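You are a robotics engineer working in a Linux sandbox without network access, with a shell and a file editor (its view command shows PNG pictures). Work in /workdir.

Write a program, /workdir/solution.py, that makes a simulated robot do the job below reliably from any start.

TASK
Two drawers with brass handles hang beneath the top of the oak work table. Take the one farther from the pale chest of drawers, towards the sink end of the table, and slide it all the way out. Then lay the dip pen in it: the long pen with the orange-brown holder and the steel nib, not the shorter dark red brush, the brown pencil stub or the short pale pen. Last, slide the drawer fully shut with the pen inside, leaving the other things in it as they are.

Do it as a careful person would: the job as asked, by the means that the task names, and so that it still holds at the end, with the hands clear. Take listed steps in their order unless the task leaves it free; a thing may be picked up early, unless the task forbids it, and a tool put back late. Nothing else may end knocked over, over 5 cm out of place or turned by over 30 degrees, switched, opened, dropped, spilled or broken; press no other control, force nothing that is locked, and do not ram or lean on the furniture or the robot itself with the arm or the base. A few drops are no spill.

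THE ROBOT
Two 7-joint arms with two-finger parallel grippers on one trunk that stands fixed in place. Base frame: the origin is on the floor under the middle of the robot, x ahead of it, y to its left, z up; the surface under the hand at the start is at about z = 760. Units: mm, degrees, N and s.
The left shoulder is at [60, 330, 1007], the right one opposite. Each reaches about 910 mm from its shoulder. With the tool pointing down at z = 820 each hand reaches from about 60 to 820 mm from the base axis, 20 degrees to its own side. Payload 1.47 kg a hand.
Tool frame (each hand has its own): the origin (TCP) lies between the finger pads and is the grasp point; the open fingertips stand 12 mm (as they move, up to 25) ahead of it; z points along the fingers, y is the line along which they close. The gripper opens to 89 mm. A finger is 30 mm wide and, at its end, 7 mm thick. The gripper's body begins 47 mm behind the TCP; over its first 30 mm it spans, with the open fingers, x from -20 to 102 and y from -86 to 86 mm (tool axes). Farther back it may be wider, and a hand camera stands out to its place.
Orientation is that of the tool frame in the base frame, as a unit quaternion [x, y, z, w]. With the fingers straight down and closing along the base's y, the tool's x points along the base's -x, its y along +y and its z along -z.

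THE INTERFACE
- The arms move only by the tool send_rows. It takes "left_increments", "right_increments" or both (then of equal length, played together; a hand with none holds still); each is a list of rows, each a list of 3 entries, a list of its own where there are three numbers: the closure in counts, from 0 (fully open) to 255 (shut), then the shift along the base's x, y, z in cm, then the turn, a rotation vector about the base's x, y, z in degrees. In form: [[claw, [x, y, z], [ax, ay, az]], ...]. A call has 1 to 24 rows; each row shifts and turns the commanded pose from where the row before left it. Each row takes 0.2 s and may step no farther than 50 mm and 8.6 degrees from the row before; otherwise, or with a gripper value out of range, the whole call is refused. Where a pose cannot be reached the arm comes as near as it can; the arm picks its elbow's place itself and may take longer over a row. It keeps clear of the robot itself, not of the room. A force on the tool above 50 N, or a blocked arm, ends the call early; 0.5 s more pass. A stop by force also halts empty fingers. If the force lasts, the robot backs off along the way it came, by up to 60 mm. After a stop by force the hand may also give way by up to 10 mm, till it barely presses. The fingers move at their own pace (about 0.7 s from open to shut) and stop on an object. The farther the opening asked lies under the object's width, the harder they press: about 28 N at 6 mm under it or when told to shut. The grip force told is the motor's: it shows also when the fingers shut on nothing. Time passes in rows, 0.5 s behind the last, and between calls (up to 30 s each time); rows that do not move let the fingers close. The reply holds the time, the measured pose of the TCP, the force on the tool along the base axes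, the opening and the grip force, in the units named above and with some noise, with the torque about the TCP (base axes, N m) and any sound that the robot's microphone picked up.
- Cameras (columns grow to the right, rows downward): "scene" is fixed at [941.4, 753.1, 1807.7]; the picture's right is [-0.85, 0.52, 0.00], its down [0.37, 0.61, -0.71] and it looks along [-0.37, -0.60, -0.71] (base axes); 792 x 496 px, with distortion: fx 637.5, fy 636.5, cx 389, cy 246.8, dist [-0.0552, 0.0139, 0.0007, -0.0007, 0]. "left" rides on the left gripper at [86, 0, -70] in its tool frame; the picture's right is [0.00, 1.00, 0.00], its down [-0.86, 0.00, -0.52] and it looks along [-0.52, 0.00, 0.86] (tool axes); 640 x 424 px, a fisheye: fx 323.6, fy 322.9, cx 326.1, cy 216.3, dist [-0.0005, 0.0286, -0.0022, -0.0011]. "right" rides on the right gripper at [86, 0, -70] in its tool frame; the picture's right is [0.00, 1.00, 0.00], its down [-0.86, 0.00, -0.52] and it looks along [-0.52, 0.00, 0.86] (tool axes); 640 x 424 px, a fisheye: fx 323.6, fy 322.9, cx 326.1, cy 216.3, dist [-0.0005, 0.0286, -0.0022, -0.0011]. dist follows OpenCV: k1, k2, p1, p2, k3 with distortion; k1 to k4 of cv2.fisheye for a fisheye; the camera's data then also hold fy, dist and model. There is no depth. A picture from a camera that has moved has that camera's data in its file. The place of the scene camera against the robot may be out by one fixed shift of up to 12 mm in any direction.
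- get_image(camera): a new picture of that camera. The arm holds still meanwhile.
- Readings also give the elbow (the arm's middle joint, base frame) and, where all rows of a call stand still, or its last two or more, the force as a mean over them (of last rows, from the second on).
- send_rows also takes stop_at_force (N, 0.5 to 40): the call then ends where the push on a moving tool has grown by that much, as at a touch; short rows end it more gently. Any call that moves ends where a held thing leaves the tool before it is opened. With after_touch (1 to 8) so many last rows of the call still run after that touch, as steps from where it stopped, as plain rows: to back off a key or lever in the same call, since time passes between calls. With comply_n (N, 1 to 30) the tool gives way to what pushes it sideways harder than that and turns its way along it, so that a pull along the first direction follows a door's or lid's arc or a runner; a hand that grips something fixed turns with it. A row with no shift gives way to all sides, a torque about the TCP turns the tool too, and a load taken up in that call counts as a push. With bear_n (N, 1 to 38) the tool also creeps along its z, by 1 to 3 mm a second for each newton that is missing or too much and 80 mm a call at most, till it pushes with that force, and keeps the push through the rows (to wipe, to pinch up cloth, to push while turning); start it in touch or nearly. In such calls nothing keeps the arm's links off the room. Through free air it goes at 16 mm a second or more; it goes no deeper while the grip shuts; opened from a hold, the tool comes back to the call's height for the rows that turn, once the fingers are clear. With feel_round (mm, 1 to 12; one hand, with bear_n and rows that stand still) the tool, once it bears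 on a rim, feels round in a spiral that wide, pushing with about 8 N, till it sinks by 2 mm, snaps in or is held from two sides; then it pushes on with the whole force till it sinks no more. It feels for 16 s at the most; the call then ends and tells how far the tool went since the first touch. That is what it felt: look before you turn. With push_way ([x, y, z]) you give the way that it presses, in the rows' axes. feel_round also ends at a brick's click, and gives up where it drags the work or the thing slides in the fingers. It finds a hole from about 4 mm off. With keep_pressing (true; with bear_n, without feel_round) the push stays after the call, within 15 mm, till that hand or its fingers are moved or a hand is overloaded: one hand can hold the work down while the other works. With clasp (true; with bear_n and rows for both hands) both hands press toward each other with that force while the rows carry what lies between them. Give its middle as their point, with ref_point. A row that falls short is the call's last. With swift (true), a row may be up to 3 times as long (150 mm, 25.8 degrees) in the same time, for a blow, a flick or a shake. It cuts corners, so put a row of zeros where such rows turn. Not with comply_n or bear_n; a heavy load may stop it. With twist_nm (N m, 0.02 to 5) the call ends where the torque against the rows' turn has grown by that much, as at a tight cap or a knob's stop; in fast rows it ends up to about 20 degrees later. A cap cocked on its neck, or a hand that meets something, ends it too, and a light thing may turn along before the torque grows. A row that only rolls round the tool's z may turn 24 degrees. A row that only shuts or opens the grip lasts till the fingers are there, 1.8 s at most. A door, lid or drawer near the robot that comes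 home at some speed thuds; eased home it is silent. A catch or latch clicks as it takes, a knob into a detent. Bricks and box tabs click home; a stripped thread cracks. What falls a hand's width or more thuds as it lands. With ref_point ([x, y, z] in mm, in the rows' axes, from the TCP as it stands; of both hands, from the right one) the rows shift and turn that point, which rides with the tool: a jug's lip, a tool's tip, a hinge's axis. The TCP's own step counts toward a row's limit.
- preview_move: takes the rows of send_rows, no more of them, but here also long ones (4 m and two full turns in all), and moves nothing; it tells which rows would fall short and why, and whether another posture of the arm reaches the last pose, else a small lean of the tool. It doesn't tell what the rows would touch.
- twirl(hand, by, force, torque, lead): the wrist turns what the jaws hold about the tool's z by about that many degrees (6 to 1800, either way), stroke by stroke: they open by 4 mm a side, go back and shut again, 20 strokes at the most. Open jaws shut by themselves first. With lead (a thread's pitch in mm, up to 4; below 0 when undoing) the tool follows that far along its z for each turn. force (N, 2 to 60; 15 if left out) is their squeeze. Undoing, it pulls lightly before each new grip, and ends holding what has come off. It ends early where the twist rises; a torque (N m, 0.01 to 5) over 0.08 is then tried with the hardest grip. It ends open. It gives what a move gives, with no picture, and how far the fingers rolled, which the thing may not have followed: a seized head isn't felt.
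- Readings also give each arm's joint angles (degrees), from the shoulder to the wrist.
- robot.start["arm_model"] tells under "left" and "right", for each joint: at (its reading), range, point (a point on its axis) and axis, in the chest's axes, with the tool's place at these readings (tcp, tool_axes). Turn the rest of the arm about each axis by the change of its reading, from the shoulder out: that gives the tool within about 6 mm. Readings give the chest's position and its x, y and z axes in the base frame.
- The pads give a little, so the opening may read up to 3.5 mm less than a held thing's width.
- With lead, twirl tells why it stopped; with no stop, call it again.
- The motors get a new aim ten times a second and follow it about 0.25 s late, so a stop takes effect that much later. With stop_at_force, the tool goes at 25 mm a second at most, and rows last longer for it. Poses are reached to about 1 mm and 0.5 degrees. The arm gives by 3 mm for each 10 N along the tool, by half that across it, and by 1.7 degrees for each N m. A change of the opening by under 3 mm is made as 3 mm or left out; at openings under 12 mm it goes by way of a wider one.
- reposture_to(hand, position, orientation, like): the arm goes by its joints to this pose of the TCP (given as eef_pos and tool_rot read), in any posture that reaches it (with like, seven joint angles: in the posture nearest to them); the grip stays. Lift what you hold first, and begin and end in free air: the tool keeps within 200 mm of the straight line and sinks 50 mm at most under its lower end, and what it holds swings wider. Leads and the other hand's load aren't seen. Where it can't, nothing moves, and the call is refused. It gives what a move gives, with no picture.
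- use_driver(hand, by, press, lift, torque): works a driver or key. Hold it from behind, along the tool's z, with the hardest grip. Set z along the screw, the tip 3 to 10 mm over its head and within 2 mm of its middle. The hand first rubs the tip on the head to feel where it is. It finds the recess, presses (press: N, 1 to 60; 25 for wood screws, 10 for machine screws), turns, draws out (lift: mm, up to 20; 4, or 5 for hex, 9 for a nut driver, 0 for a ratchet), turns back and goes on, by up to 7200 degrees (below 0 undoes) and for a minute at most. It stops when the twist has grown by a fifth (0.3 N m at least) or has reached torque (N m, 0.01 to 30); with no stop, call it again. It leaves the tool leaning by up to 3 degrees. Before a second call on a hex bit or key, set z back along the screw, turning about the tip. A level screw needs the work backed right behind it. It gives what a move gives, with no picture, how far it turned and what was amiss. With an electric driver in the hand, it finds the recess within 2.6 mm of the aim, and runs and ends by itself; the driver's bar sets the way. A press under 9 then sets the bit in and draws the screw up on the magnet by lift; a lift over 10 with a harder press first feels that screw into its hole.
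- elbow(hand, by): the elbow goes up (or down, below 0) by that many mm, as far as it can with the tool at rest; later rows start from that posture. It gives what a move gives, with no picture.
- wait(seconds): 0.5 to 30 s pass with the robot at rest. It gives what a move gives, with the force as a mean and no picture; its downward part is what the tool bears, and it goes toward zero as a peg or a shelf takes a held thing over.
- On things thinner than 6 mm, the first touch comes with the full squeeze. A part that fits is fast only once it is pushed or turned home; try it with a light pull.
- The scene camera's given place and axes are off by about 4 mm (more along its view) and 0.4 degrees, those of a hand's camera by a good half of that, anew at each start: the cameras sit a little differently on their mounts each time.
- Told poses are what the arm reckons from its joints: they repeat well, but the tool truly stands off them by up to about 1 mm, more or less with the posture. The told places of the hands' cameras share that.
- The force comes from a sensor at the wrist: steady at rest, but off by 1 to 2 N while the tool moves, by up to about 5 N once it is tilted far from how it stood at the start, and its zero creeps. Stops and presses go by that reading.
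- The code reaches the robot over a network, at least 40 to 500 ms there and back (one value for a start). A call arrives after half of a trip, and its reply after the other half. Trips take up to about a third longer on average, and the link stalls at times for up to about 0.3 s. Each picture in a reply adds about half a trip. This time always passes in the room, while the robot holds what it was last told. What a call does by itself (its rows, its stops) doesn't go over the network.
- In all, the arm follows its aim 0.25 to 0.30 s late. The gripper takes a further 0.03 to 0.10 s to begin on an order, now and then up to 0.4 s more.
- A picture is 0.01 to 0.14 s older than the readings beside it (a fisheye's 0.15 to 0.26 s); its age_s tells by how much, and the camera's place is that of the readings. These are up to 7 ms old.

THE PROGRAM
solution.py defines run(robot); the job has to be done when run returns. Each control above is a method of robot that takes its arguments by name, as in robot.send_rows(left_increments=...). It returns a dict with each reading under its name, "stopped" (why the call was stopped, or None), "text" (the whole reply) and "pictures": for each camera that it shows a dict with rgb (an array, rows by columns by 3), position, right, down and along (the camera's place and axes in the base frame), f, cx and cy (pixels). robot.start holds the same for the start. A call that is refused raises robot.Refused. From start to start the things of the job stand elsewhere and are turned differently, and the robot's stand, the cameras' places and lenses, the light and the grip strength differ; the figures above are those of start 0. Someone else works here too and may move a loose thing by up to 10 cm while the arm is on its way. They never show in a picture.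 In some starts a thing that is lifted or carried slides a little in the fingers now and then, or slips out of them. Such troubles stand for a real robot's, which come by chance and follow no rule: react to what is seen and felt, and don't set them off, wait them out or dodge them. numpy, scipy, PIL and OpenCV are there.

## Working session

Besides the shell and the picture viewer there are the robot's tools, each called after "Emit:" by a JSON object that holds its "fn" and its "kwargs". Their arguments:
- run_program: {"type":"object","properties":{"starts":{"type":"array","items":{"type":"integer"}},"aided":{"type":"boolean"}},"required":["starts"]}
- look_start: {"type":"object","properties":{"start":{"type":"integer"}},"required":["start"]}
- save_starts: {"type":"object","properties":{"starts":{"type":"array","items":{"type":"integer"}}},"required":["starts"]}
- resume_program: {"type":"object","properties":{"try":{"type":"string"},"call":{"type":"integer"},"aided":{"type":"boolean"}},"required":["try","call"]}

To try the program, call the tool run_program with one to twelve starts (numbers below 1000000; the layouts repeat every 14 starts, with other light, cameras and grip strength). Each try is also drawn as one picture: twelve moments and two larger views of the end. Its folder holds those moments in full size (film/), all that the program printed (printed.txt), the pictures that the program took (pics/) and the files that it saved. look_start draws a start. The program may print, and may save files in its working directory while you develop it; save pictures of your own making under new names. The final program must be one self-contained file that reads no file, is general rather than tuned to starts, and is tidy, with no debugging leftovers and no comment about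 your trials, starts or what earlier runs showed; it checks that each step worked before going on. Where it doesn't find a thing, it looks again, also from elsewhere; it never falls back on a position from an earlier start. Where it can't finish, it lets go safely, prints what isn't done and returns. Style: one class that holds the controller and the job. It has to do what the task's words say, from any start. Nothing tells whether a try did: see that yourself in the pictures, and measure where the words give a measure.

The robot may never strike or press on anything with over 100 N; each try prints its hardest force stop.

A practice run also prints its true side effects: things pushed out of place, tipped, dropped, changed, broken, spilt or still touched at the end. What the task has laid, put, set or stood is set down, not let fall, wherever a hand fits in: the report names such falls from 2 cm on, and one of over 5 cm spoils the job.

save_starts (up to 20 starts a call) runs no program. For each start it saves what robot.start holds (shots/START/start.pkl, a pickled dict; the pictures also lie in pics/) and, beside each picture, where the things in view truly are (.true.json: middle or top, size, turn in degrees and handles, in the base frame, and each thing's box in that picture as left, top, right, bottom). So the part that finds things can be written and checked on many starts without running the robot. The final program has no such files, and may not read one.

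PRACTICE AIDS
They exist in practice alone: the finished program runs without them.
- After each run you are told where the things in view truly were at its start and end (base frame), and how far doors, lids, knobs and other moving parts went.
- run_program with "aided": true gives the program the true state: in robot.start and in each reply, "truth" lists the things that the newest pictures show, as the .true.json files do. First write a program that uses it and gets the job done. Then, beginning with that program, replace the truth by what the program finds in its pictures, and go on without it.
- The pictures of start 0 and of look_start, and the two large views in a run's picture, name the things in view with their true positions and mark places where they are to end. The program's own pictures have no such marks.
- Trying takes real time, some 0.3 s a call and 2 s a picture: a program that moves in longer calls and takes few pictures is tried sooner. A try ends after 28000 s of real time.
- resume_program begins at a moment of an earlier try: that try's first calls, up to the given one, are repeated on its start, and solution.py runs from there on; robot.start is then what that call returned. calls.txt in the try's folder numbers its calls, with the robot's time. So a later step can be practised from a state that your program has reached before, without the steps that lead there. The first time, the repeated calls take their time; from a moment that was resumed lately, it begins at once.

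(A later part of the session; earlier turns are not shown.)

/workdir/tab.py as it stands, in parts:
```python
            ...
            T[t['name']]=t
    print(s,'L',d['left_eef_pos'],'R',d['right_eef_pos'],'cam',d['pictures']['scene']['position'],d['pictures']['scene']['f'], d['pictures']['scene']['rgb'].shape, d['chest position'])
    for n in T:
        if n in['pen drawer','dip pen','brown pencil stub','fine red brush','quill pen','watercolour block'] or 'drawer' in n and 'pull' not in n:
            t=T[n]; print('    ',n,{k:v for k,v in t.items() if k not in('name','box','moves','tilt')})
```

View /workdir/pics/m_scene0.png

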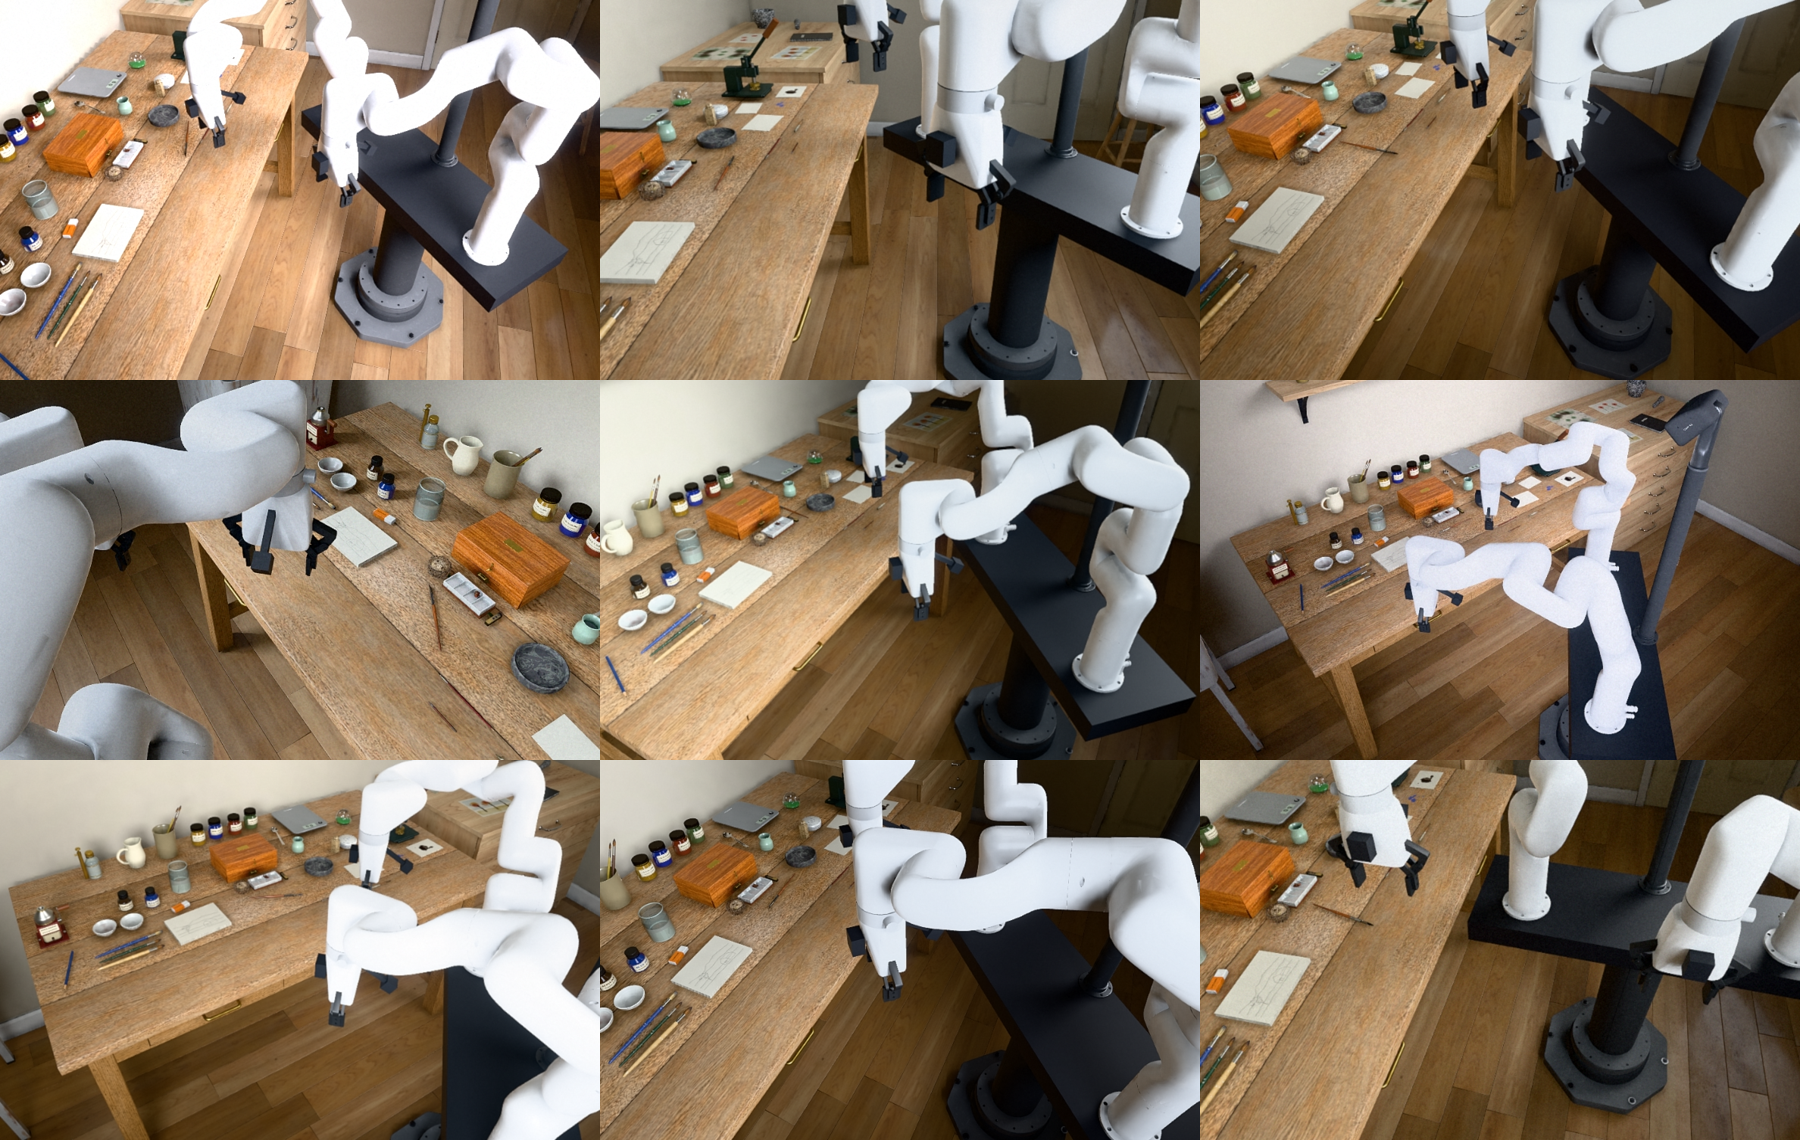

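View /workdir/pics/m_scene1.png

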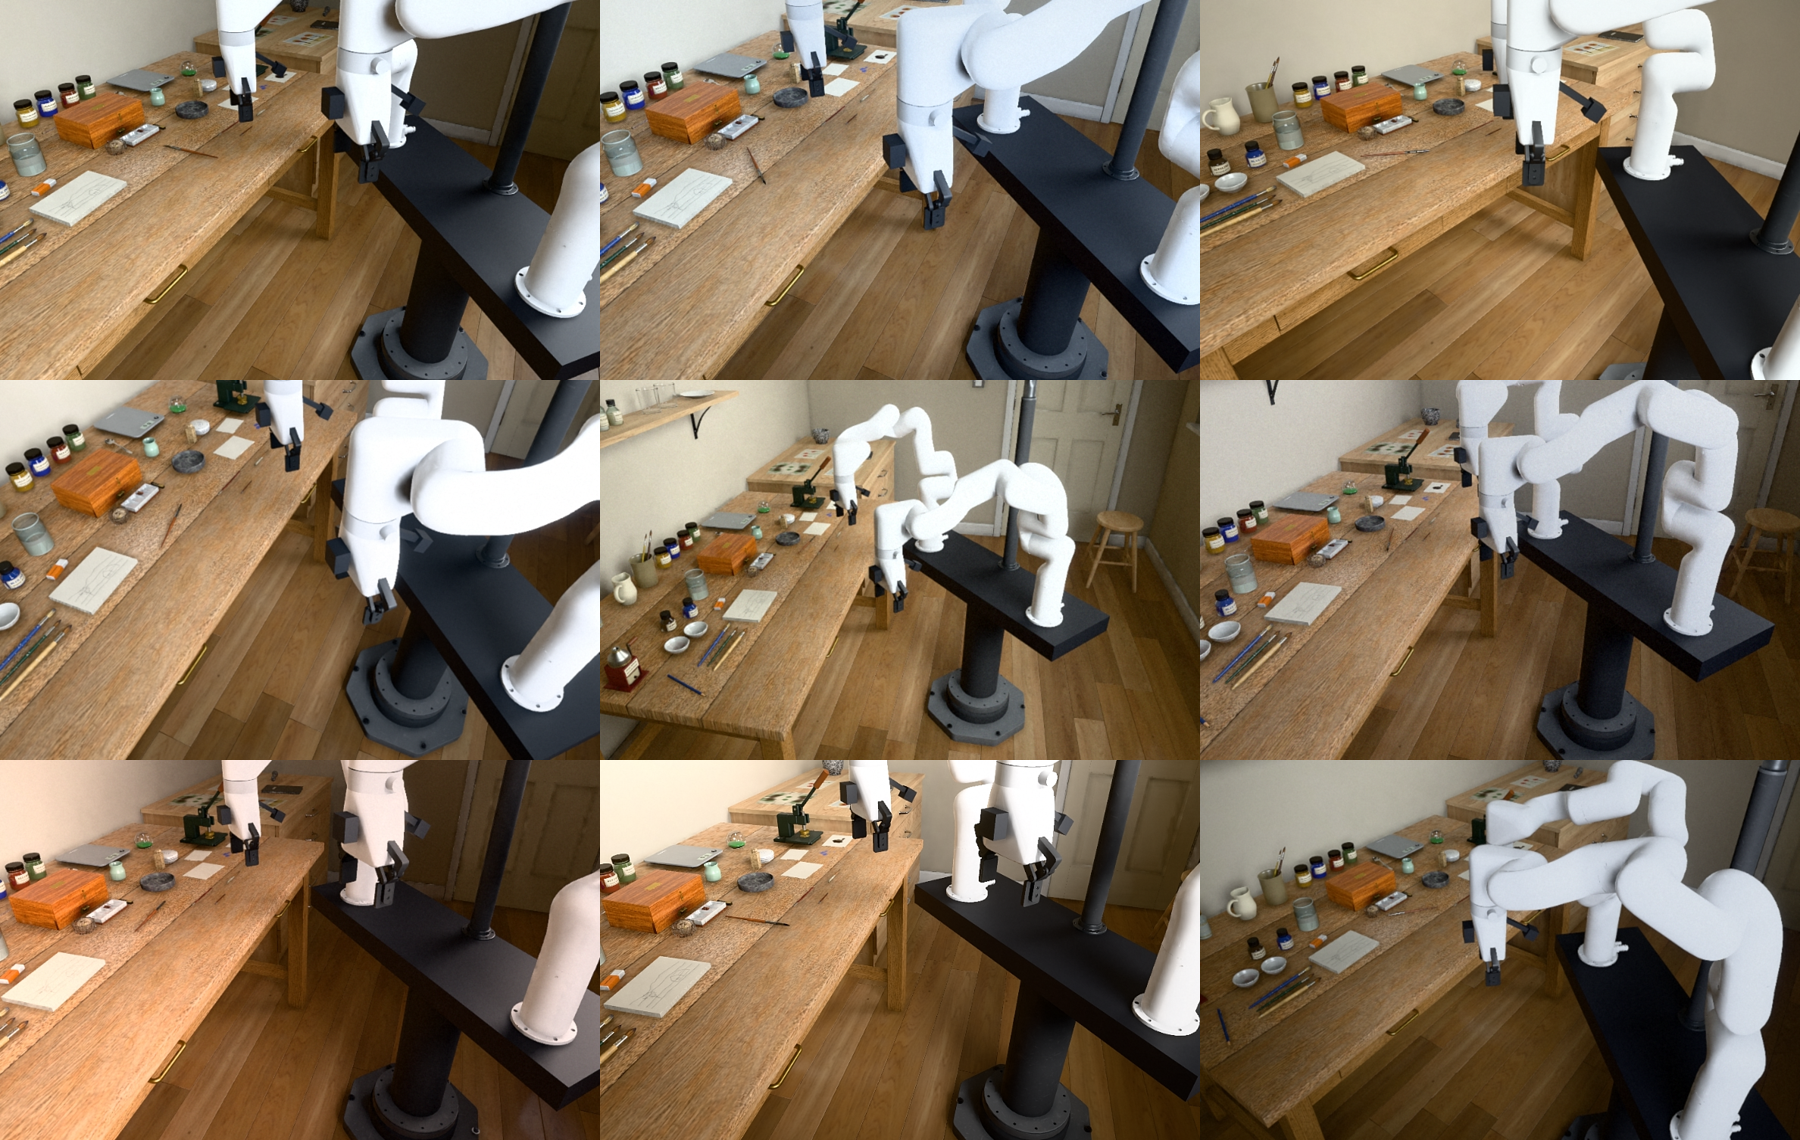

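View /workdir/pics/m_right0.png

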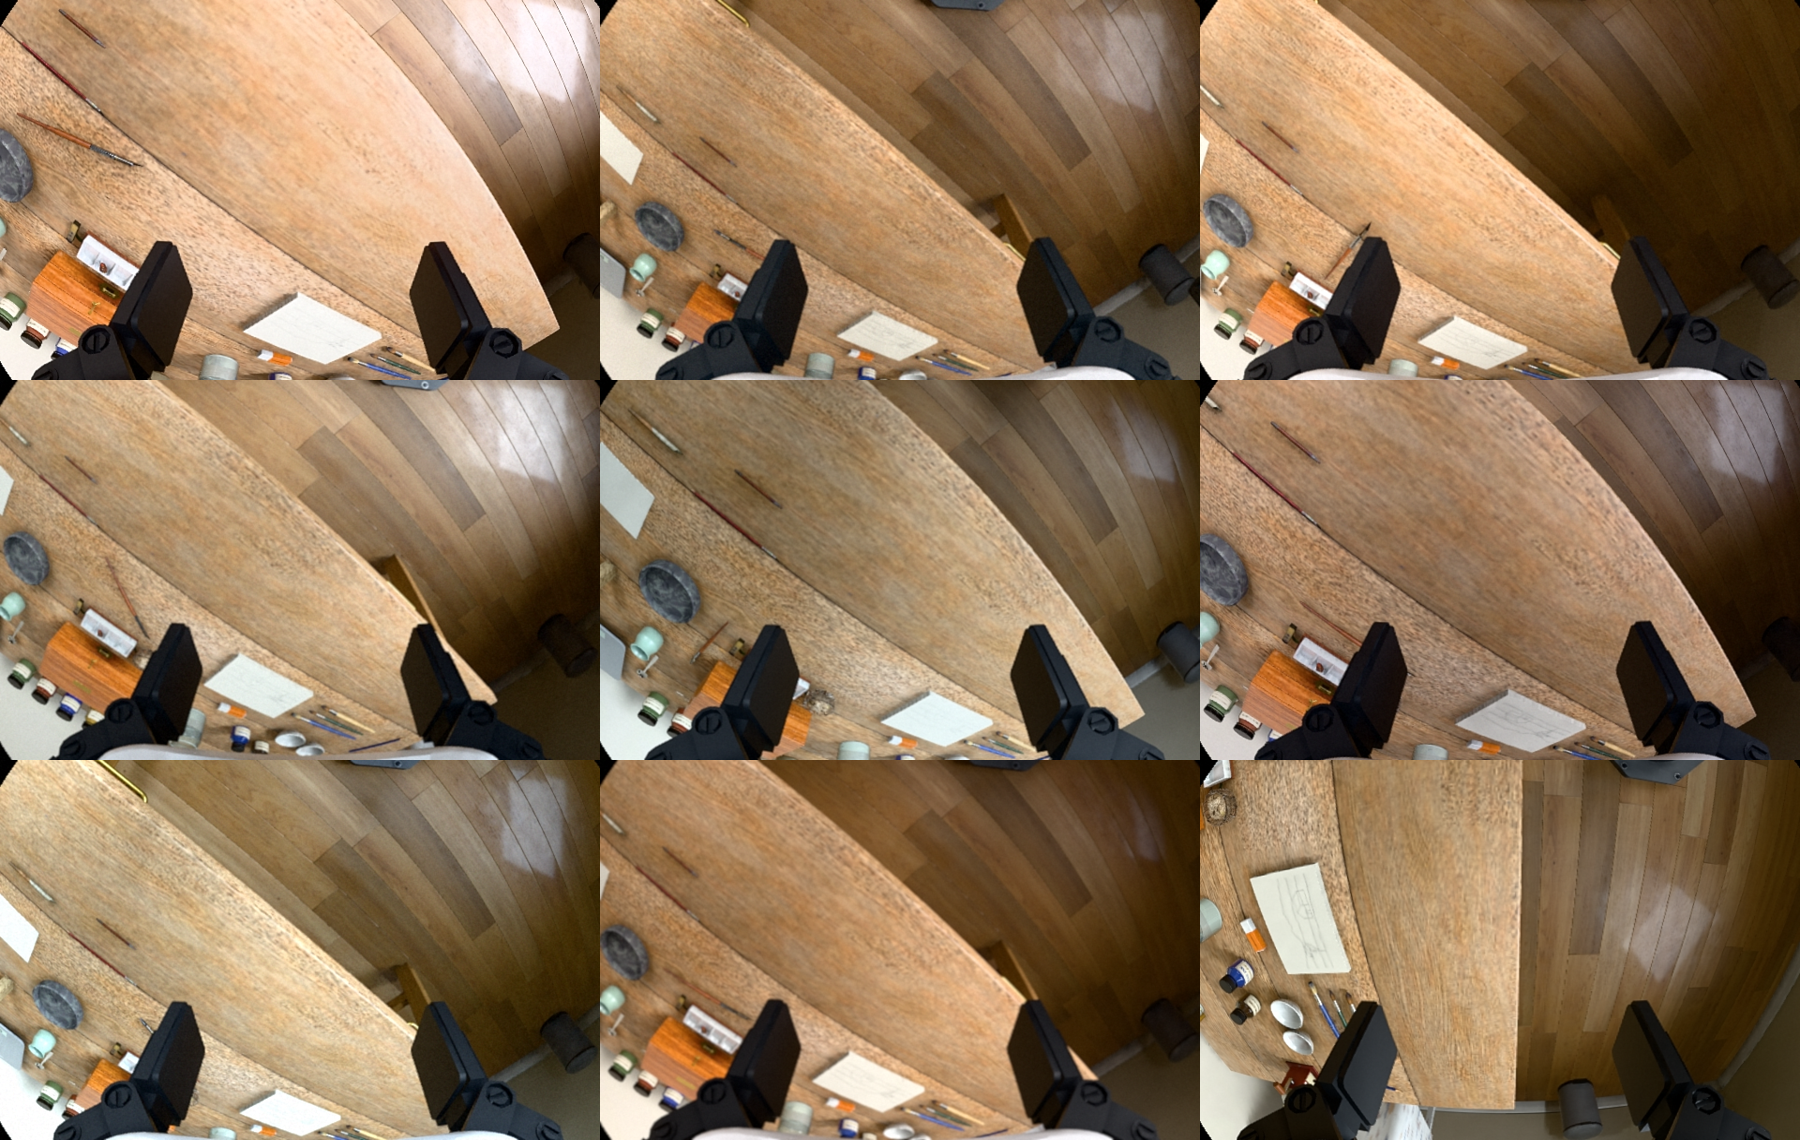

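View /workdir/pics/m_left0.png

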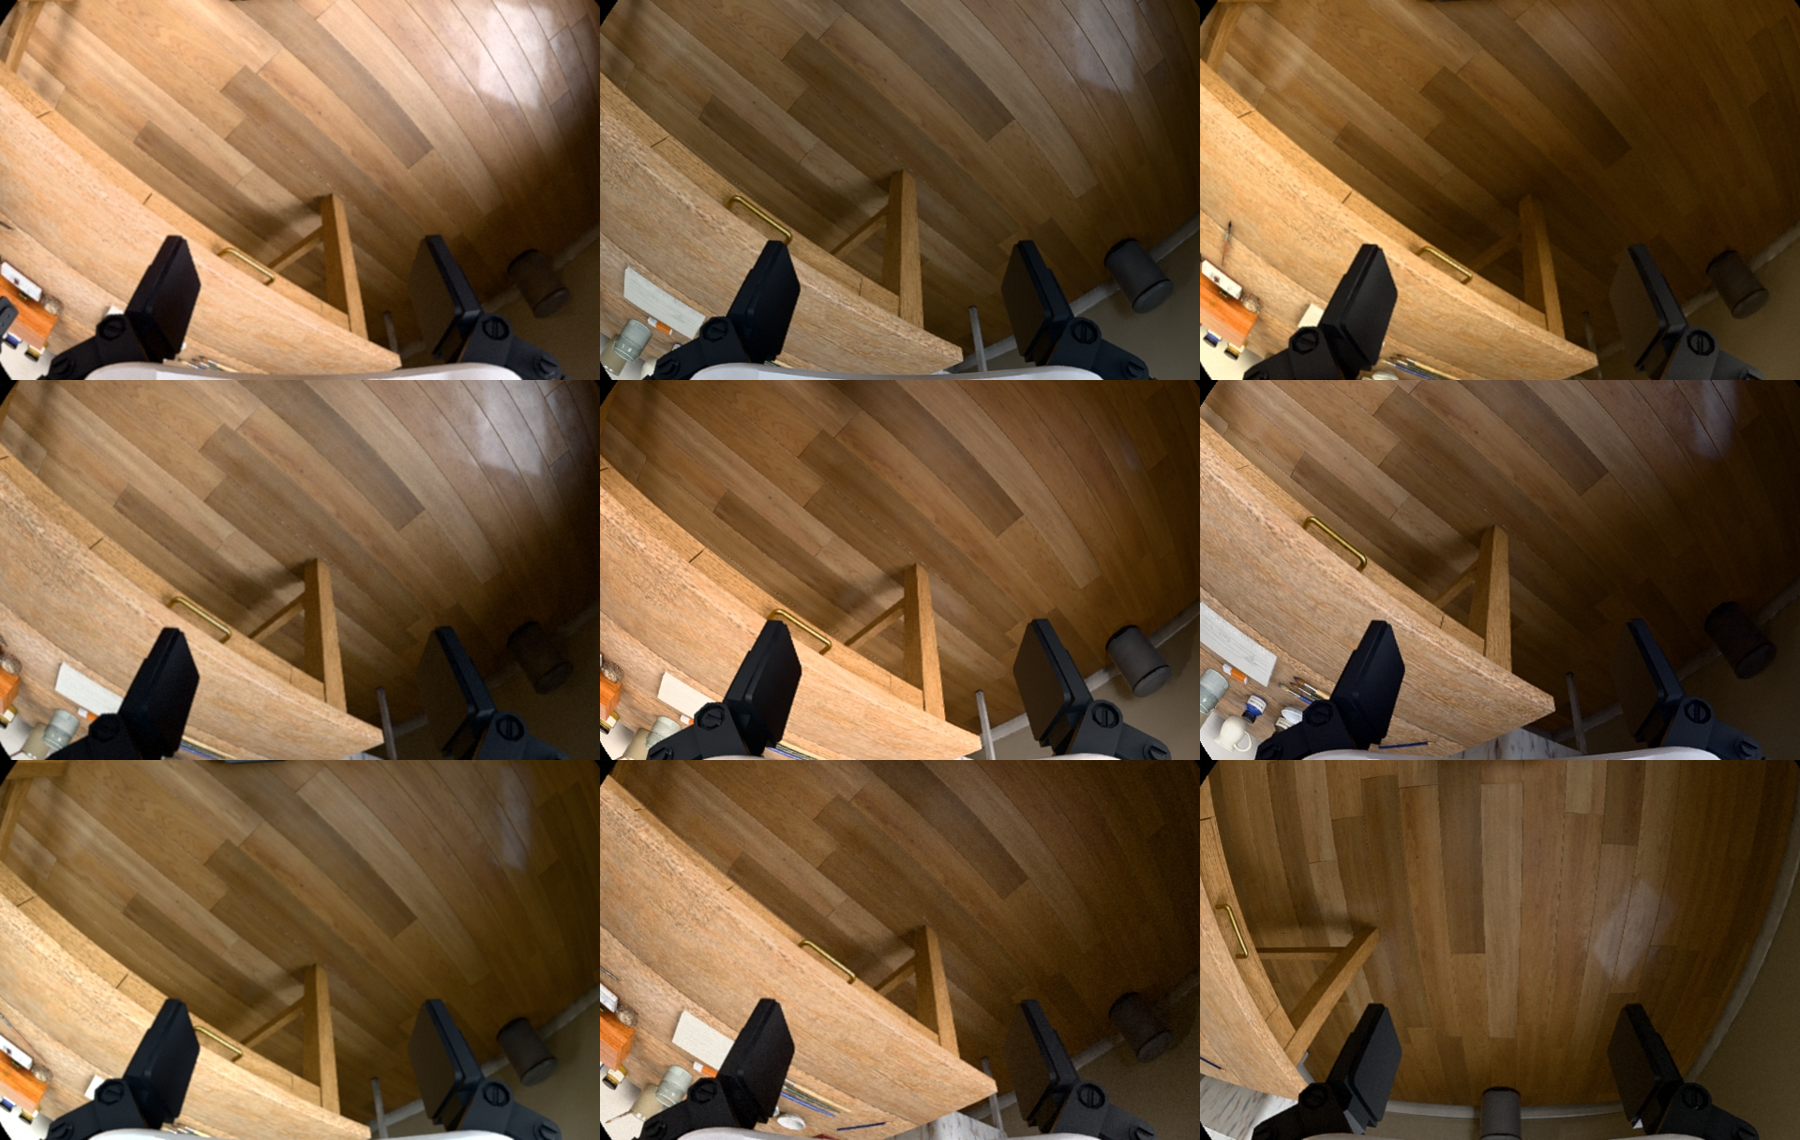

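```bash
cd /workdir; cat > tools.py <<'E'
import numpy as np, cv2, pickle, json, glob
from PIL import Image
def load_pic(png):
    p=json.load(open(png.replace('.png','.json')))
    p={k:(np.array(v) if isinstance(v,list) else v) for k,v in p.items()}
    p['rgb']=np.array(Image.open(png).convert('RGB')); return p
def project(p,P):
    d=np.asarray(P,float)-p['position']
    x,y,z=d@p['right'],d@p['down'],d@p['along']; k=p['dist']
    if p['model']=='fisheye':
        r=np.hypot(x,y)+1e-9; t=np.arctan2(r,z); t2=t*t
        s=t*(1+t2*(k[0]+t2*(k[1]+t2*(k[2]+t2*k[3]))))/r
        a,b=x*s,y*s; bad=t>1.35
    else:
        bad=z<1; z=np.maximum(z,1); a,b=x/z,y/z; r2=a*a+b*b; bad=bad|(r2>1.2)
        s=1+r2*(k[0]+r2*(k[1]+r2*k[4]))
        a,b=a*s+2*k[2]*a*b+k[3]*(r2+2*a*a), b*s+k[2]*(r2+2*b*b)+2*k[3]*a*b
    return np.where(bad[...,None],-1e4,np.stack([p['f']*a+p['cx'],p['fy']*b+p['cy']],-1))
def ray(p,uv):
    uv=np.asarray(uv,float).reshape(-1,1,2); K=np.array([[p['f'],0,p['cx']],[0,p['fy'],p['cy']],[0,0,1]])
    n=(cv2.fisheye.undistortPoints(uv,K,p['dist']) if p['model']=='fisheye' else cv2.undistortPoints(uv,K,p['dist'])).reshape(-1,2)
    d=n[:,:1]*p['right']+n[:,1:]*p['down']+p['along']; return d/np.linalg.norm(d,axis=1,keepdims=True)
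def ortho(p,o,a,b,w,h,res):
    i,j=np.meshgrid(np.arange(w),np.arange(h))
    P=np.array(o)+i[...,None]*res*np.array(a)+j[...,None]*res*np.array(b)
    uv=project(p,P).astype(np.float32)
    return cv2.remap(p['rgb'],uv[...,0],uv[...,1],cv2.INTER_CUBIC)
def truth(s):
    T={}
    for c in ['scene','left','right']:
        for t in json.load(open(f'/workdir/shots/{s}/pics/000_{c}.true.json'))['things']: T[t['name']]=t
    return T
def tframe(s):
    t=truth(s%14)['pen drawer']; n=np.array(t['axis']); n/=np.linalg.norm(n); u=np.array([n[1],-n[0],0]); h=np.array(t['handles'][0]); return h,u,n
def start(s): return pickle.load(open(f'/workdir/shots/{s}/start.pkl','rb'))
def montage(ims,cols,path,scale=1):
    ims=[cv2.resize(i,None,fx=scale,fy=scale,interpolation=cv2.INTER_AREA if scale<1 else cv2.INTER_CUBIC) if scale!=1 else i for i in ims]
    ims=[np.dstack([i]*3) if i.ndim==2 else i for i in ims]
    h=max(i.shape[0] for i in ims); w=max(i.shape[1] for i in ims); rows=-(-len(ims)//cols)
    W=np.zeros((rows*(h+2),cols*(w+2),3),np.uint8)
    for k,i in enumerate(ims): W[k//cols*(h+2):k//cols*(h+2)+i.shape[0],k%cols*(w+2):k%cols*(w+2)+i.shape[1]]=i
    Image.fromarray(W).save(path)
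E
python3 -c "
from tools import *
ims=[]
for s in [0,6]:
    h,u,n=tframe(s); d=start(s)
    o=h+u*600-n*800; o[2]=760
    im=ortho(d['pictures']['scene'],o,-u,n,1400,700,1.4).copy()
    for k in range(14):
        hh,uu,nn=tframe(k); t=truth(k)['dip pen']; c=np.array(t['centre'])-hh; a=np.radians(t['yaw']); dd=np.array([np.cos(a),np.sin(a),0])*95
        f=lambda q:(int((600-q@uu)/1.4),int((q@nn+800)/1.4))
        if s==6: cv2.line(im,f(c-dd),f(c+dd),(0,0,255),1); cv2.putText(im,str(k),f(c+dd),0,.4,(0,0,255)); print(k,round(c@uu),round(c@nn), 'robot',round(-hh@uu),round(-hh@nn))
    cv2.circle(im,(int(600/1.4),int(800/1.4)),3,(255,0,0))
    ims.append(im)
montage(ims,1,'pics/a.png')
"
```

```text
0 -496 -267 robot -550 511
1 -397 -291 robot -550 511
2 -376 -269 robot -550 511
3 -368 -313 robot -351 611
4 -490 -463 robot -550 511
5 -359 -334 robot -450 511
6 -359 -317 robot -550 561
7 -409 -342 robot -400 561
8 -316 -260 robot -550 511
9 -365 -228 robot -550 511
10 -240 -257 robot -550 511
11 -261 -265 robot -500 561
12 -314 -263 robot -500 511
13 -558 -291 robot -500 511
```

View /workdir/pics/a.png

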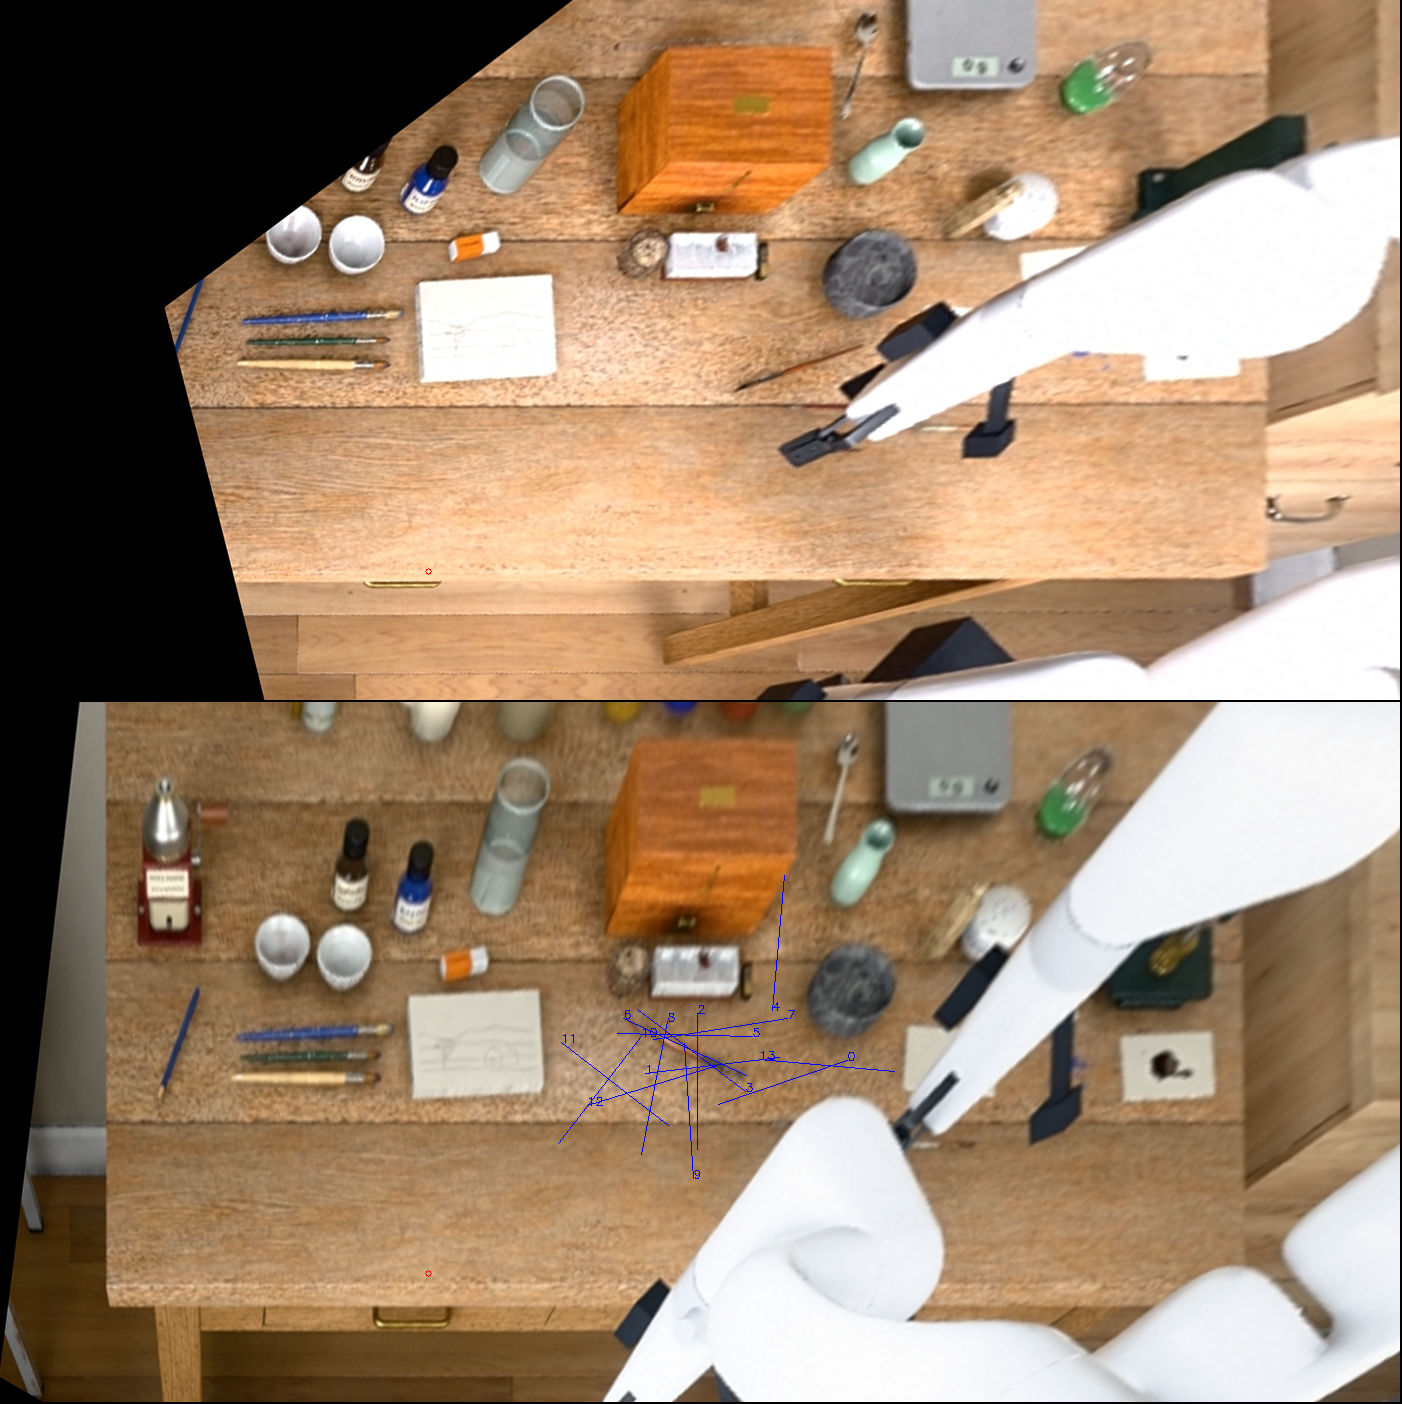

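```bash
cd /workdir; cat > kin.py <<'E'
import numpy as np
from scipy.spatial.transform import Rotation as Rot
def rotm(a,t):
    x,y,z=a; K=np.array([[0,-z,y],[z,0,-x],[-y,x,0]]); return np.eye(3)+np.sin(t)*K+(1-np.cos(t))*K@K
class Arm:
    def __init__(s,start,hand):
        m=start['arm_model'][hand]; C=np.array(start['chest axes']).T; c=np.array(start['chest position'])
        s.at=np.radians(m['at']); s.lim=np.radians(m['range']); s.pt=np.array(m['point'])@C.T+c
        s.ax=np.array(m['axis'])@C.T; s.ax/=np.linalg.norm(s.ax,axis=1,keepdims=True)
        s.tcp=C@m['tcp']+c; s.R=C@np.array(m['tool_axes']).T
    def fk(s,q):
        R=np.eye(3); t=np.zeros(3); P=[];A=[]
        for i in range(7):
            P.append(R@s.pt[i]+t); A.append(R@s.ax[i])
            Q=rotm(s.ax[i],q[i]-s.at[i]); t=t+R@(s.pt[i]-Q@s.pt[i]); R=R@Q
        return R@s.tcp+t,R@s.R,np.array(P),np.array(A)
    def ik(s,p,R,q,it=60):
        q=np.array(q,float)
        for _ in range(it):
            p0,R0,P,A=s.fk(q); e=np.r_[p-p0,200*Rot.from_matrix(R@R0.T).as_rotvec()]
            if np.linalg.norm(e)<.5: break
            J=np.vstack([np.cross(A,p0-P).T,200*A.T]); dq=J.T@np.linalg.solve(J@J.T+100*np.eye(6),e)
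            q=np.clip(q+dq*min(1,.3/np.abs(dq).max()),s.lim[:,0]+.03,s.lim[:,1]-.03)
        return q,np.linalg.norm(e)
E
cat > base_probe.py <<'E'
import numpy as np
from scipy.spatial.transform import Rotation as Rot
Z=np.array([0,0,1.])
def frame(z,x):
    z=np.array(z,float); z/=np.linalg.norm(z); x=np.array(x,float); x=x-z*(x@z); x/=np.linalg.norm(x); return np.column_stack([x,np.cross(z,x),z])
class B:
    def __init__(s,robot):
        s.r=robot; s.s=robot.start; s.claw={'left':0,'right':0}
    def pose(s,h): return np.array(s.s[h+'_eef_pos']),Rot.from_quat(s.s[h+'_tool_rot']).as_matrix()
    def rows(s,h,p,R,step=40,turn=8):
        p0,R0=s.pose(h); d=np.array(p)-p0; w=np.degrees(Rot.from_matrix(R@R0.T).as_rotvec())
        n=int(max(1,np.ceil(np.linalg.norm(d)/step),np.ceil(np.linalg.norm(w)/turn)))
        return [[s.claw[h],(d/10/n).tolist(),(w/n).tolist()]]*n
    def show(s,h,tag=''):
        print(tag,s.s['time'],h,s.s[h+'_eef_pos'],'F',s.s[h+'_wrist_force'],'gap',s.s[h+'_finger_gap'],s.s[h+'_finger_force'],'q',s.s[h+'_joint angles'],'elb',s.s[h+'_elbow'],s.s['stopped'])
    def move(s,h,p,R=None,step=40,turn=8,**kw):
        if R is None: R=s.pose(h)[1]
        rows=s.rows(h,p,R,step,turn)
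        for i in range(0,len(rows),24):
            s.s=s.r.send_rows(**{h+'_increments':rows[i:i+24]},**kw)
            if s.s['stopped']: break
        p1,R1=s.pose(h); s.show(h,'err %.1f %.1f'%(np.linalg.norm(p1-p),np.degrees(Rot.from_matrix(R@R1.T).magnitude())))
    def grip(s,h,c):
        s.claw[h]=c; s.s=s.r.send_rows(**{h+'_increments':[[c,[0,0,0],[0,0,0]]]}); s.show(h,'grip')
E
cat base_probe.py > solution.py; cat >> solution.py <<'E'
def run(robot):
    b=B(robot)
    t=[t for t in robot.start['truth'] if t['name']=='pen drawer'][0]
    n=np.array(t['axis']); n/=np.linalg.norm(n); u=np.array([n[1],-n[0],0]); h=np.array(t['handles'][0])
    # camera above, fingers closing along the bar, looking
    R=frame(-n*np.cos(.6)-Z*np.sin(.6),Z)
    R=frame(-n*0.7-Z*0.7,n)
    b.move('left',h+n*200+Z*130,R); print(b.s['text']); print(b.s.keys(), b.s['pictures'].keys())
    r=robot.get_image(camera='left'); print(r.keys()); print(r['text'])
    for sg in (1,-1):
      for pitch in (0,20,40):
        a=np.radians(pitch)
        R2=frame(-n*np.cos(a)-Z*np.sin(a),u*sg)
        print(sg,pitch,robot.preview_move(left_increments=b.rows('left',h+n*100,R2,400,80)))
    b.move('left',h+n*120+Z*60,R); robot.get_image(camera='left')
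    robot.get_image(camera='scene')
E
```

```text
(no output)
```

Emit:
{"fn": "run_program", "kwargs": {"starts": [0], "aided": true}}

```text
start 0: the program ran to its end; ended at 5 s after 11 calls; force stops 0; side effects: none; picture: runs/003_start0/film.png
truly, at the start (base frame, mm): pen drawer middle [906.0, -128.0, 665.0], slid to 0.0 (shut 0.0, open 320.0); dip pen middle [588.0, -512.0, 764.0], turned -116.0 degrees; brown pencil stub middle [470.0, -470.0, 762.0], turned -135.0 degrees; fine red brush middle [513.0, -513.0, 761.0], turned -135.0 degrees; natural sponge middle [849.0, -459.0, 779.0]; slant palette middle [784.0, -525.0, 772.0], turned -135.0 degrees; cut glass dish middle [851.0, -458.0, 774.0], turned -135.0 degrees; wooden cover middle [782.0, -526.0, 763.0], turned -135.0 degrees; gamboge lump middle [782.0, -542.0, 776.0], turned -135.0 degrees; watercolour block middle [931.0, -245.0, 765.0], turned -132.0 degrees; right ribbon tab middle [738.0, -574.0, 763.0], turned to -1.0 degrees (shut 0.0, open 50.0); gilt ink stick middle [727.0, -580.0, 764.0], turned -135.0 degrees; brass hook middle [833.0, -565.0, 812.0], turned to -0.0 degrees (shut 0.0, open 80.0); brass drawer pull middle [836.0, -557.0, 779.0], turned to 0.0 degrees (shut 0.0, open 85.0); slate inkstone middle [612.0, -661.0, 770.0], turned -135.0 degrees; quill pen middle [379.0, -604.0, 763.0], turned -135.0 degrees
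truly, at the end (base frame, mm): pen drawer middle [906.0, -128.0, 665.0], slid to 0.0 (shut 0.0, open 320.0); dip pen middle [588.0, -512.0, 764.0], turned -116.0 degrees; brown pencil stub middle [470.0, -470.0, 762.0], turned -135.0 degrees; fine red brush middle [513.0, -513.0, 761.0], turned -135.0 degrees; natural sponge middle [849.0, -459.0, 779.0]; slant palette middle [784.0, -525.0, 772.0], turned -135.0 degrees; cut glass dish middle [851.0, -458.0, 774.0], turned -135.0 degrees; wooden cover middle [782.0, -526.0, 763.0], turned -135.0 degrees; gamboge lump middle [782.0, -542.0, 776.0], turned -135.0 degrees; watercolour block middle [931.0, -245.0, 765.0], turned -132.0 degrees; right ribbon tab middle [738.0, -574.0, 763.0], turned to -1.0 degrees (shut 0.0, open 50.0); gilt ink stick middle [727.0, -580.0, 764.0], turned -135.0 degrees; brass hook middle [833.0, -565.0, 812.0], turned to -0.0 degrees (shut 0.0, open 80.0); brass drawer pull middle [836.0, -557.0, 779.0], turned to 0.0 degrees (shut 0.0, open 85.0); mop brush middle [1064.0, -46.0, 765.0], turned 43.0 degrees; slate inkstone middle [612.0, -661.0, 770.0], turned -135.0 degrees
truly, parts that move: pen drawer slides from 0 (shut) to 320 (open) mm: 0 at the start, 0 to 0 on the way, 0 at the end; right ribbon tab turns from 0 (shut) to 50 (open) degrees: -1 at the start, -1 to -1 on the way, -1 at the end; brass hook turns from 0 (shut) to 80 (open) degrees: -0 at the start, -0 to -0 on the way, -0 at the end; brass drawer pull turns from 0 (shut) to 85 (open) degrees: 0 at the start, 0 to 0 on the way, 0 at the end
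 -512.0, 764.0], 'size': [191.0, 8.0, 7.0], 'yaw': -116.0, 'tilt': 0, 'foot_top_z': [760.0, 767.0]}, {'name': 'brown pencil stub', 'centre': [470.0, -470.0, 762.0], 'size': [74.0, 4.0, 4.0], 'yaw': -135.0, 'tilt': 0, 'foot_top_z': [760.0, 764.0]}, {'name': 'fine red brush', 'centre': [513.0, -513.0, 761.0], 'size': [147.0, 3.0, 3.0], 'yaw': -135.0, 'tilt': 0, 'foot_top_z': [760.0, 763.0]}, {'name': 'natural sponge', 'centre': [849.0, -459.0, 779.0], 'corners': [[849.0, -479.0, 779.0], [866.0, -451.0, 783.0], [849.0, -439.0, 780.0], [831.0, -463.0, 784.0]], 'top_z': 792.0}, {'name': 'slant palette', 'centre': [784.0, -525.0, 772.0], 'size': [113.0, 51.0, 13.0], 'yaw': -135.0, 'tilt': 0, 'foot_top_z': [766.0, 778.0]}, {'name': 'cut glass dish', 'centre': [851.0, -458.0, 774.0], 'size': [57.0, 55.0, 27.0], 'yaw': -135.0, 'tilt': 0, 'foot_top_z': [760.0, 787.0]}, {'name': 'wooden cover', 'centre': [782.0, -526.0, 763.0], 'size': [118.0, 51.0, 6.0], 'yaw': -135.0, 'tilt': 0, 'foot_top_z': [760.0, 766.0]}, {'name': 'gamboge lump', 'centre': [782.0, -542.0, 776.0], 'size': [14.0, 16.0, 10.0], 'yaw': -135.0, 'tilt': 0, 'foot_top_z': [770.0, 781.0]}, {'name': 'watercolour block', 'centre': [931.0, -245.0, 765.0], 'size': [180.0, 130.0, 11.0], 'yaw': -132.0, 'tilt': 0, 'foot_top_z': [760.0, 771.0]}, {'name': 'right ribbon tab', 'centre': [738.0, -574.0, 763.0], 'moves': 'turns', 'axis': [-0.71, 0.71, 0.0], 'pivot': [743.0, -569.0, 764.0], 'now': -1.0, 'shut_open': [0.0, 50.0]}, {'name': 'gilt ink stick', 'centre': [727.0, -580.0, 764.0], 'size': [11.0, 48.0, 7.0], 'yaw': -135.0, 'tilt': 0, 'foot_top_z': [760.0, 767.0]}, {'name': 'brass hook', 'centre': [833.0, -565.0, 812.0], 'handles': [[834.0, -561.0, 805.0]], 'moves': 'turns', 'axis': [0.7, -0.71, 0.0], 'pivot': [832.0, -566.0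, 826.0], 'now': -0.0, 'shut_open': [0.0, 80.0]}, {'name': 'brass drawer pull', 'centre': [836.0, -557.0, 779.0], 'moves': 'turns', 'axis': [-0.71, -0.7, 0.0], 'pivot': [840.0, -560.0, 779.0], 'now': 0.0, 'shut_open': [0.0, 85.0]}, {'name': 'slate inkstone', 'centre': [612.0, -661.0, 770.0], 'size': [110.0, 109.0, 20.0], 'yaw': -135.0, 'tilt': 0, 'foot_top_z': [760.0, 780.0]}, {'name': 'quill pen', 'centre': [379.0, -604.0, 763.0], 'size': [110.0, 7.0, 6.0], 'yaw': -135.0, 'tilt': 0, 'foot_top_z': [760.0, 766.0]}], 'pictures': {}}
err 1.4 0.2 4.6 left [665.1, 114.2, 740.7] F [-0.3, -0.1, -0.2] gap 88.8 0.2 q [167.2, -53.0, -158.6, 109.0, -53.8, -19.2, -172.5] elb [321.1, 370.0, 1144.0] None
```

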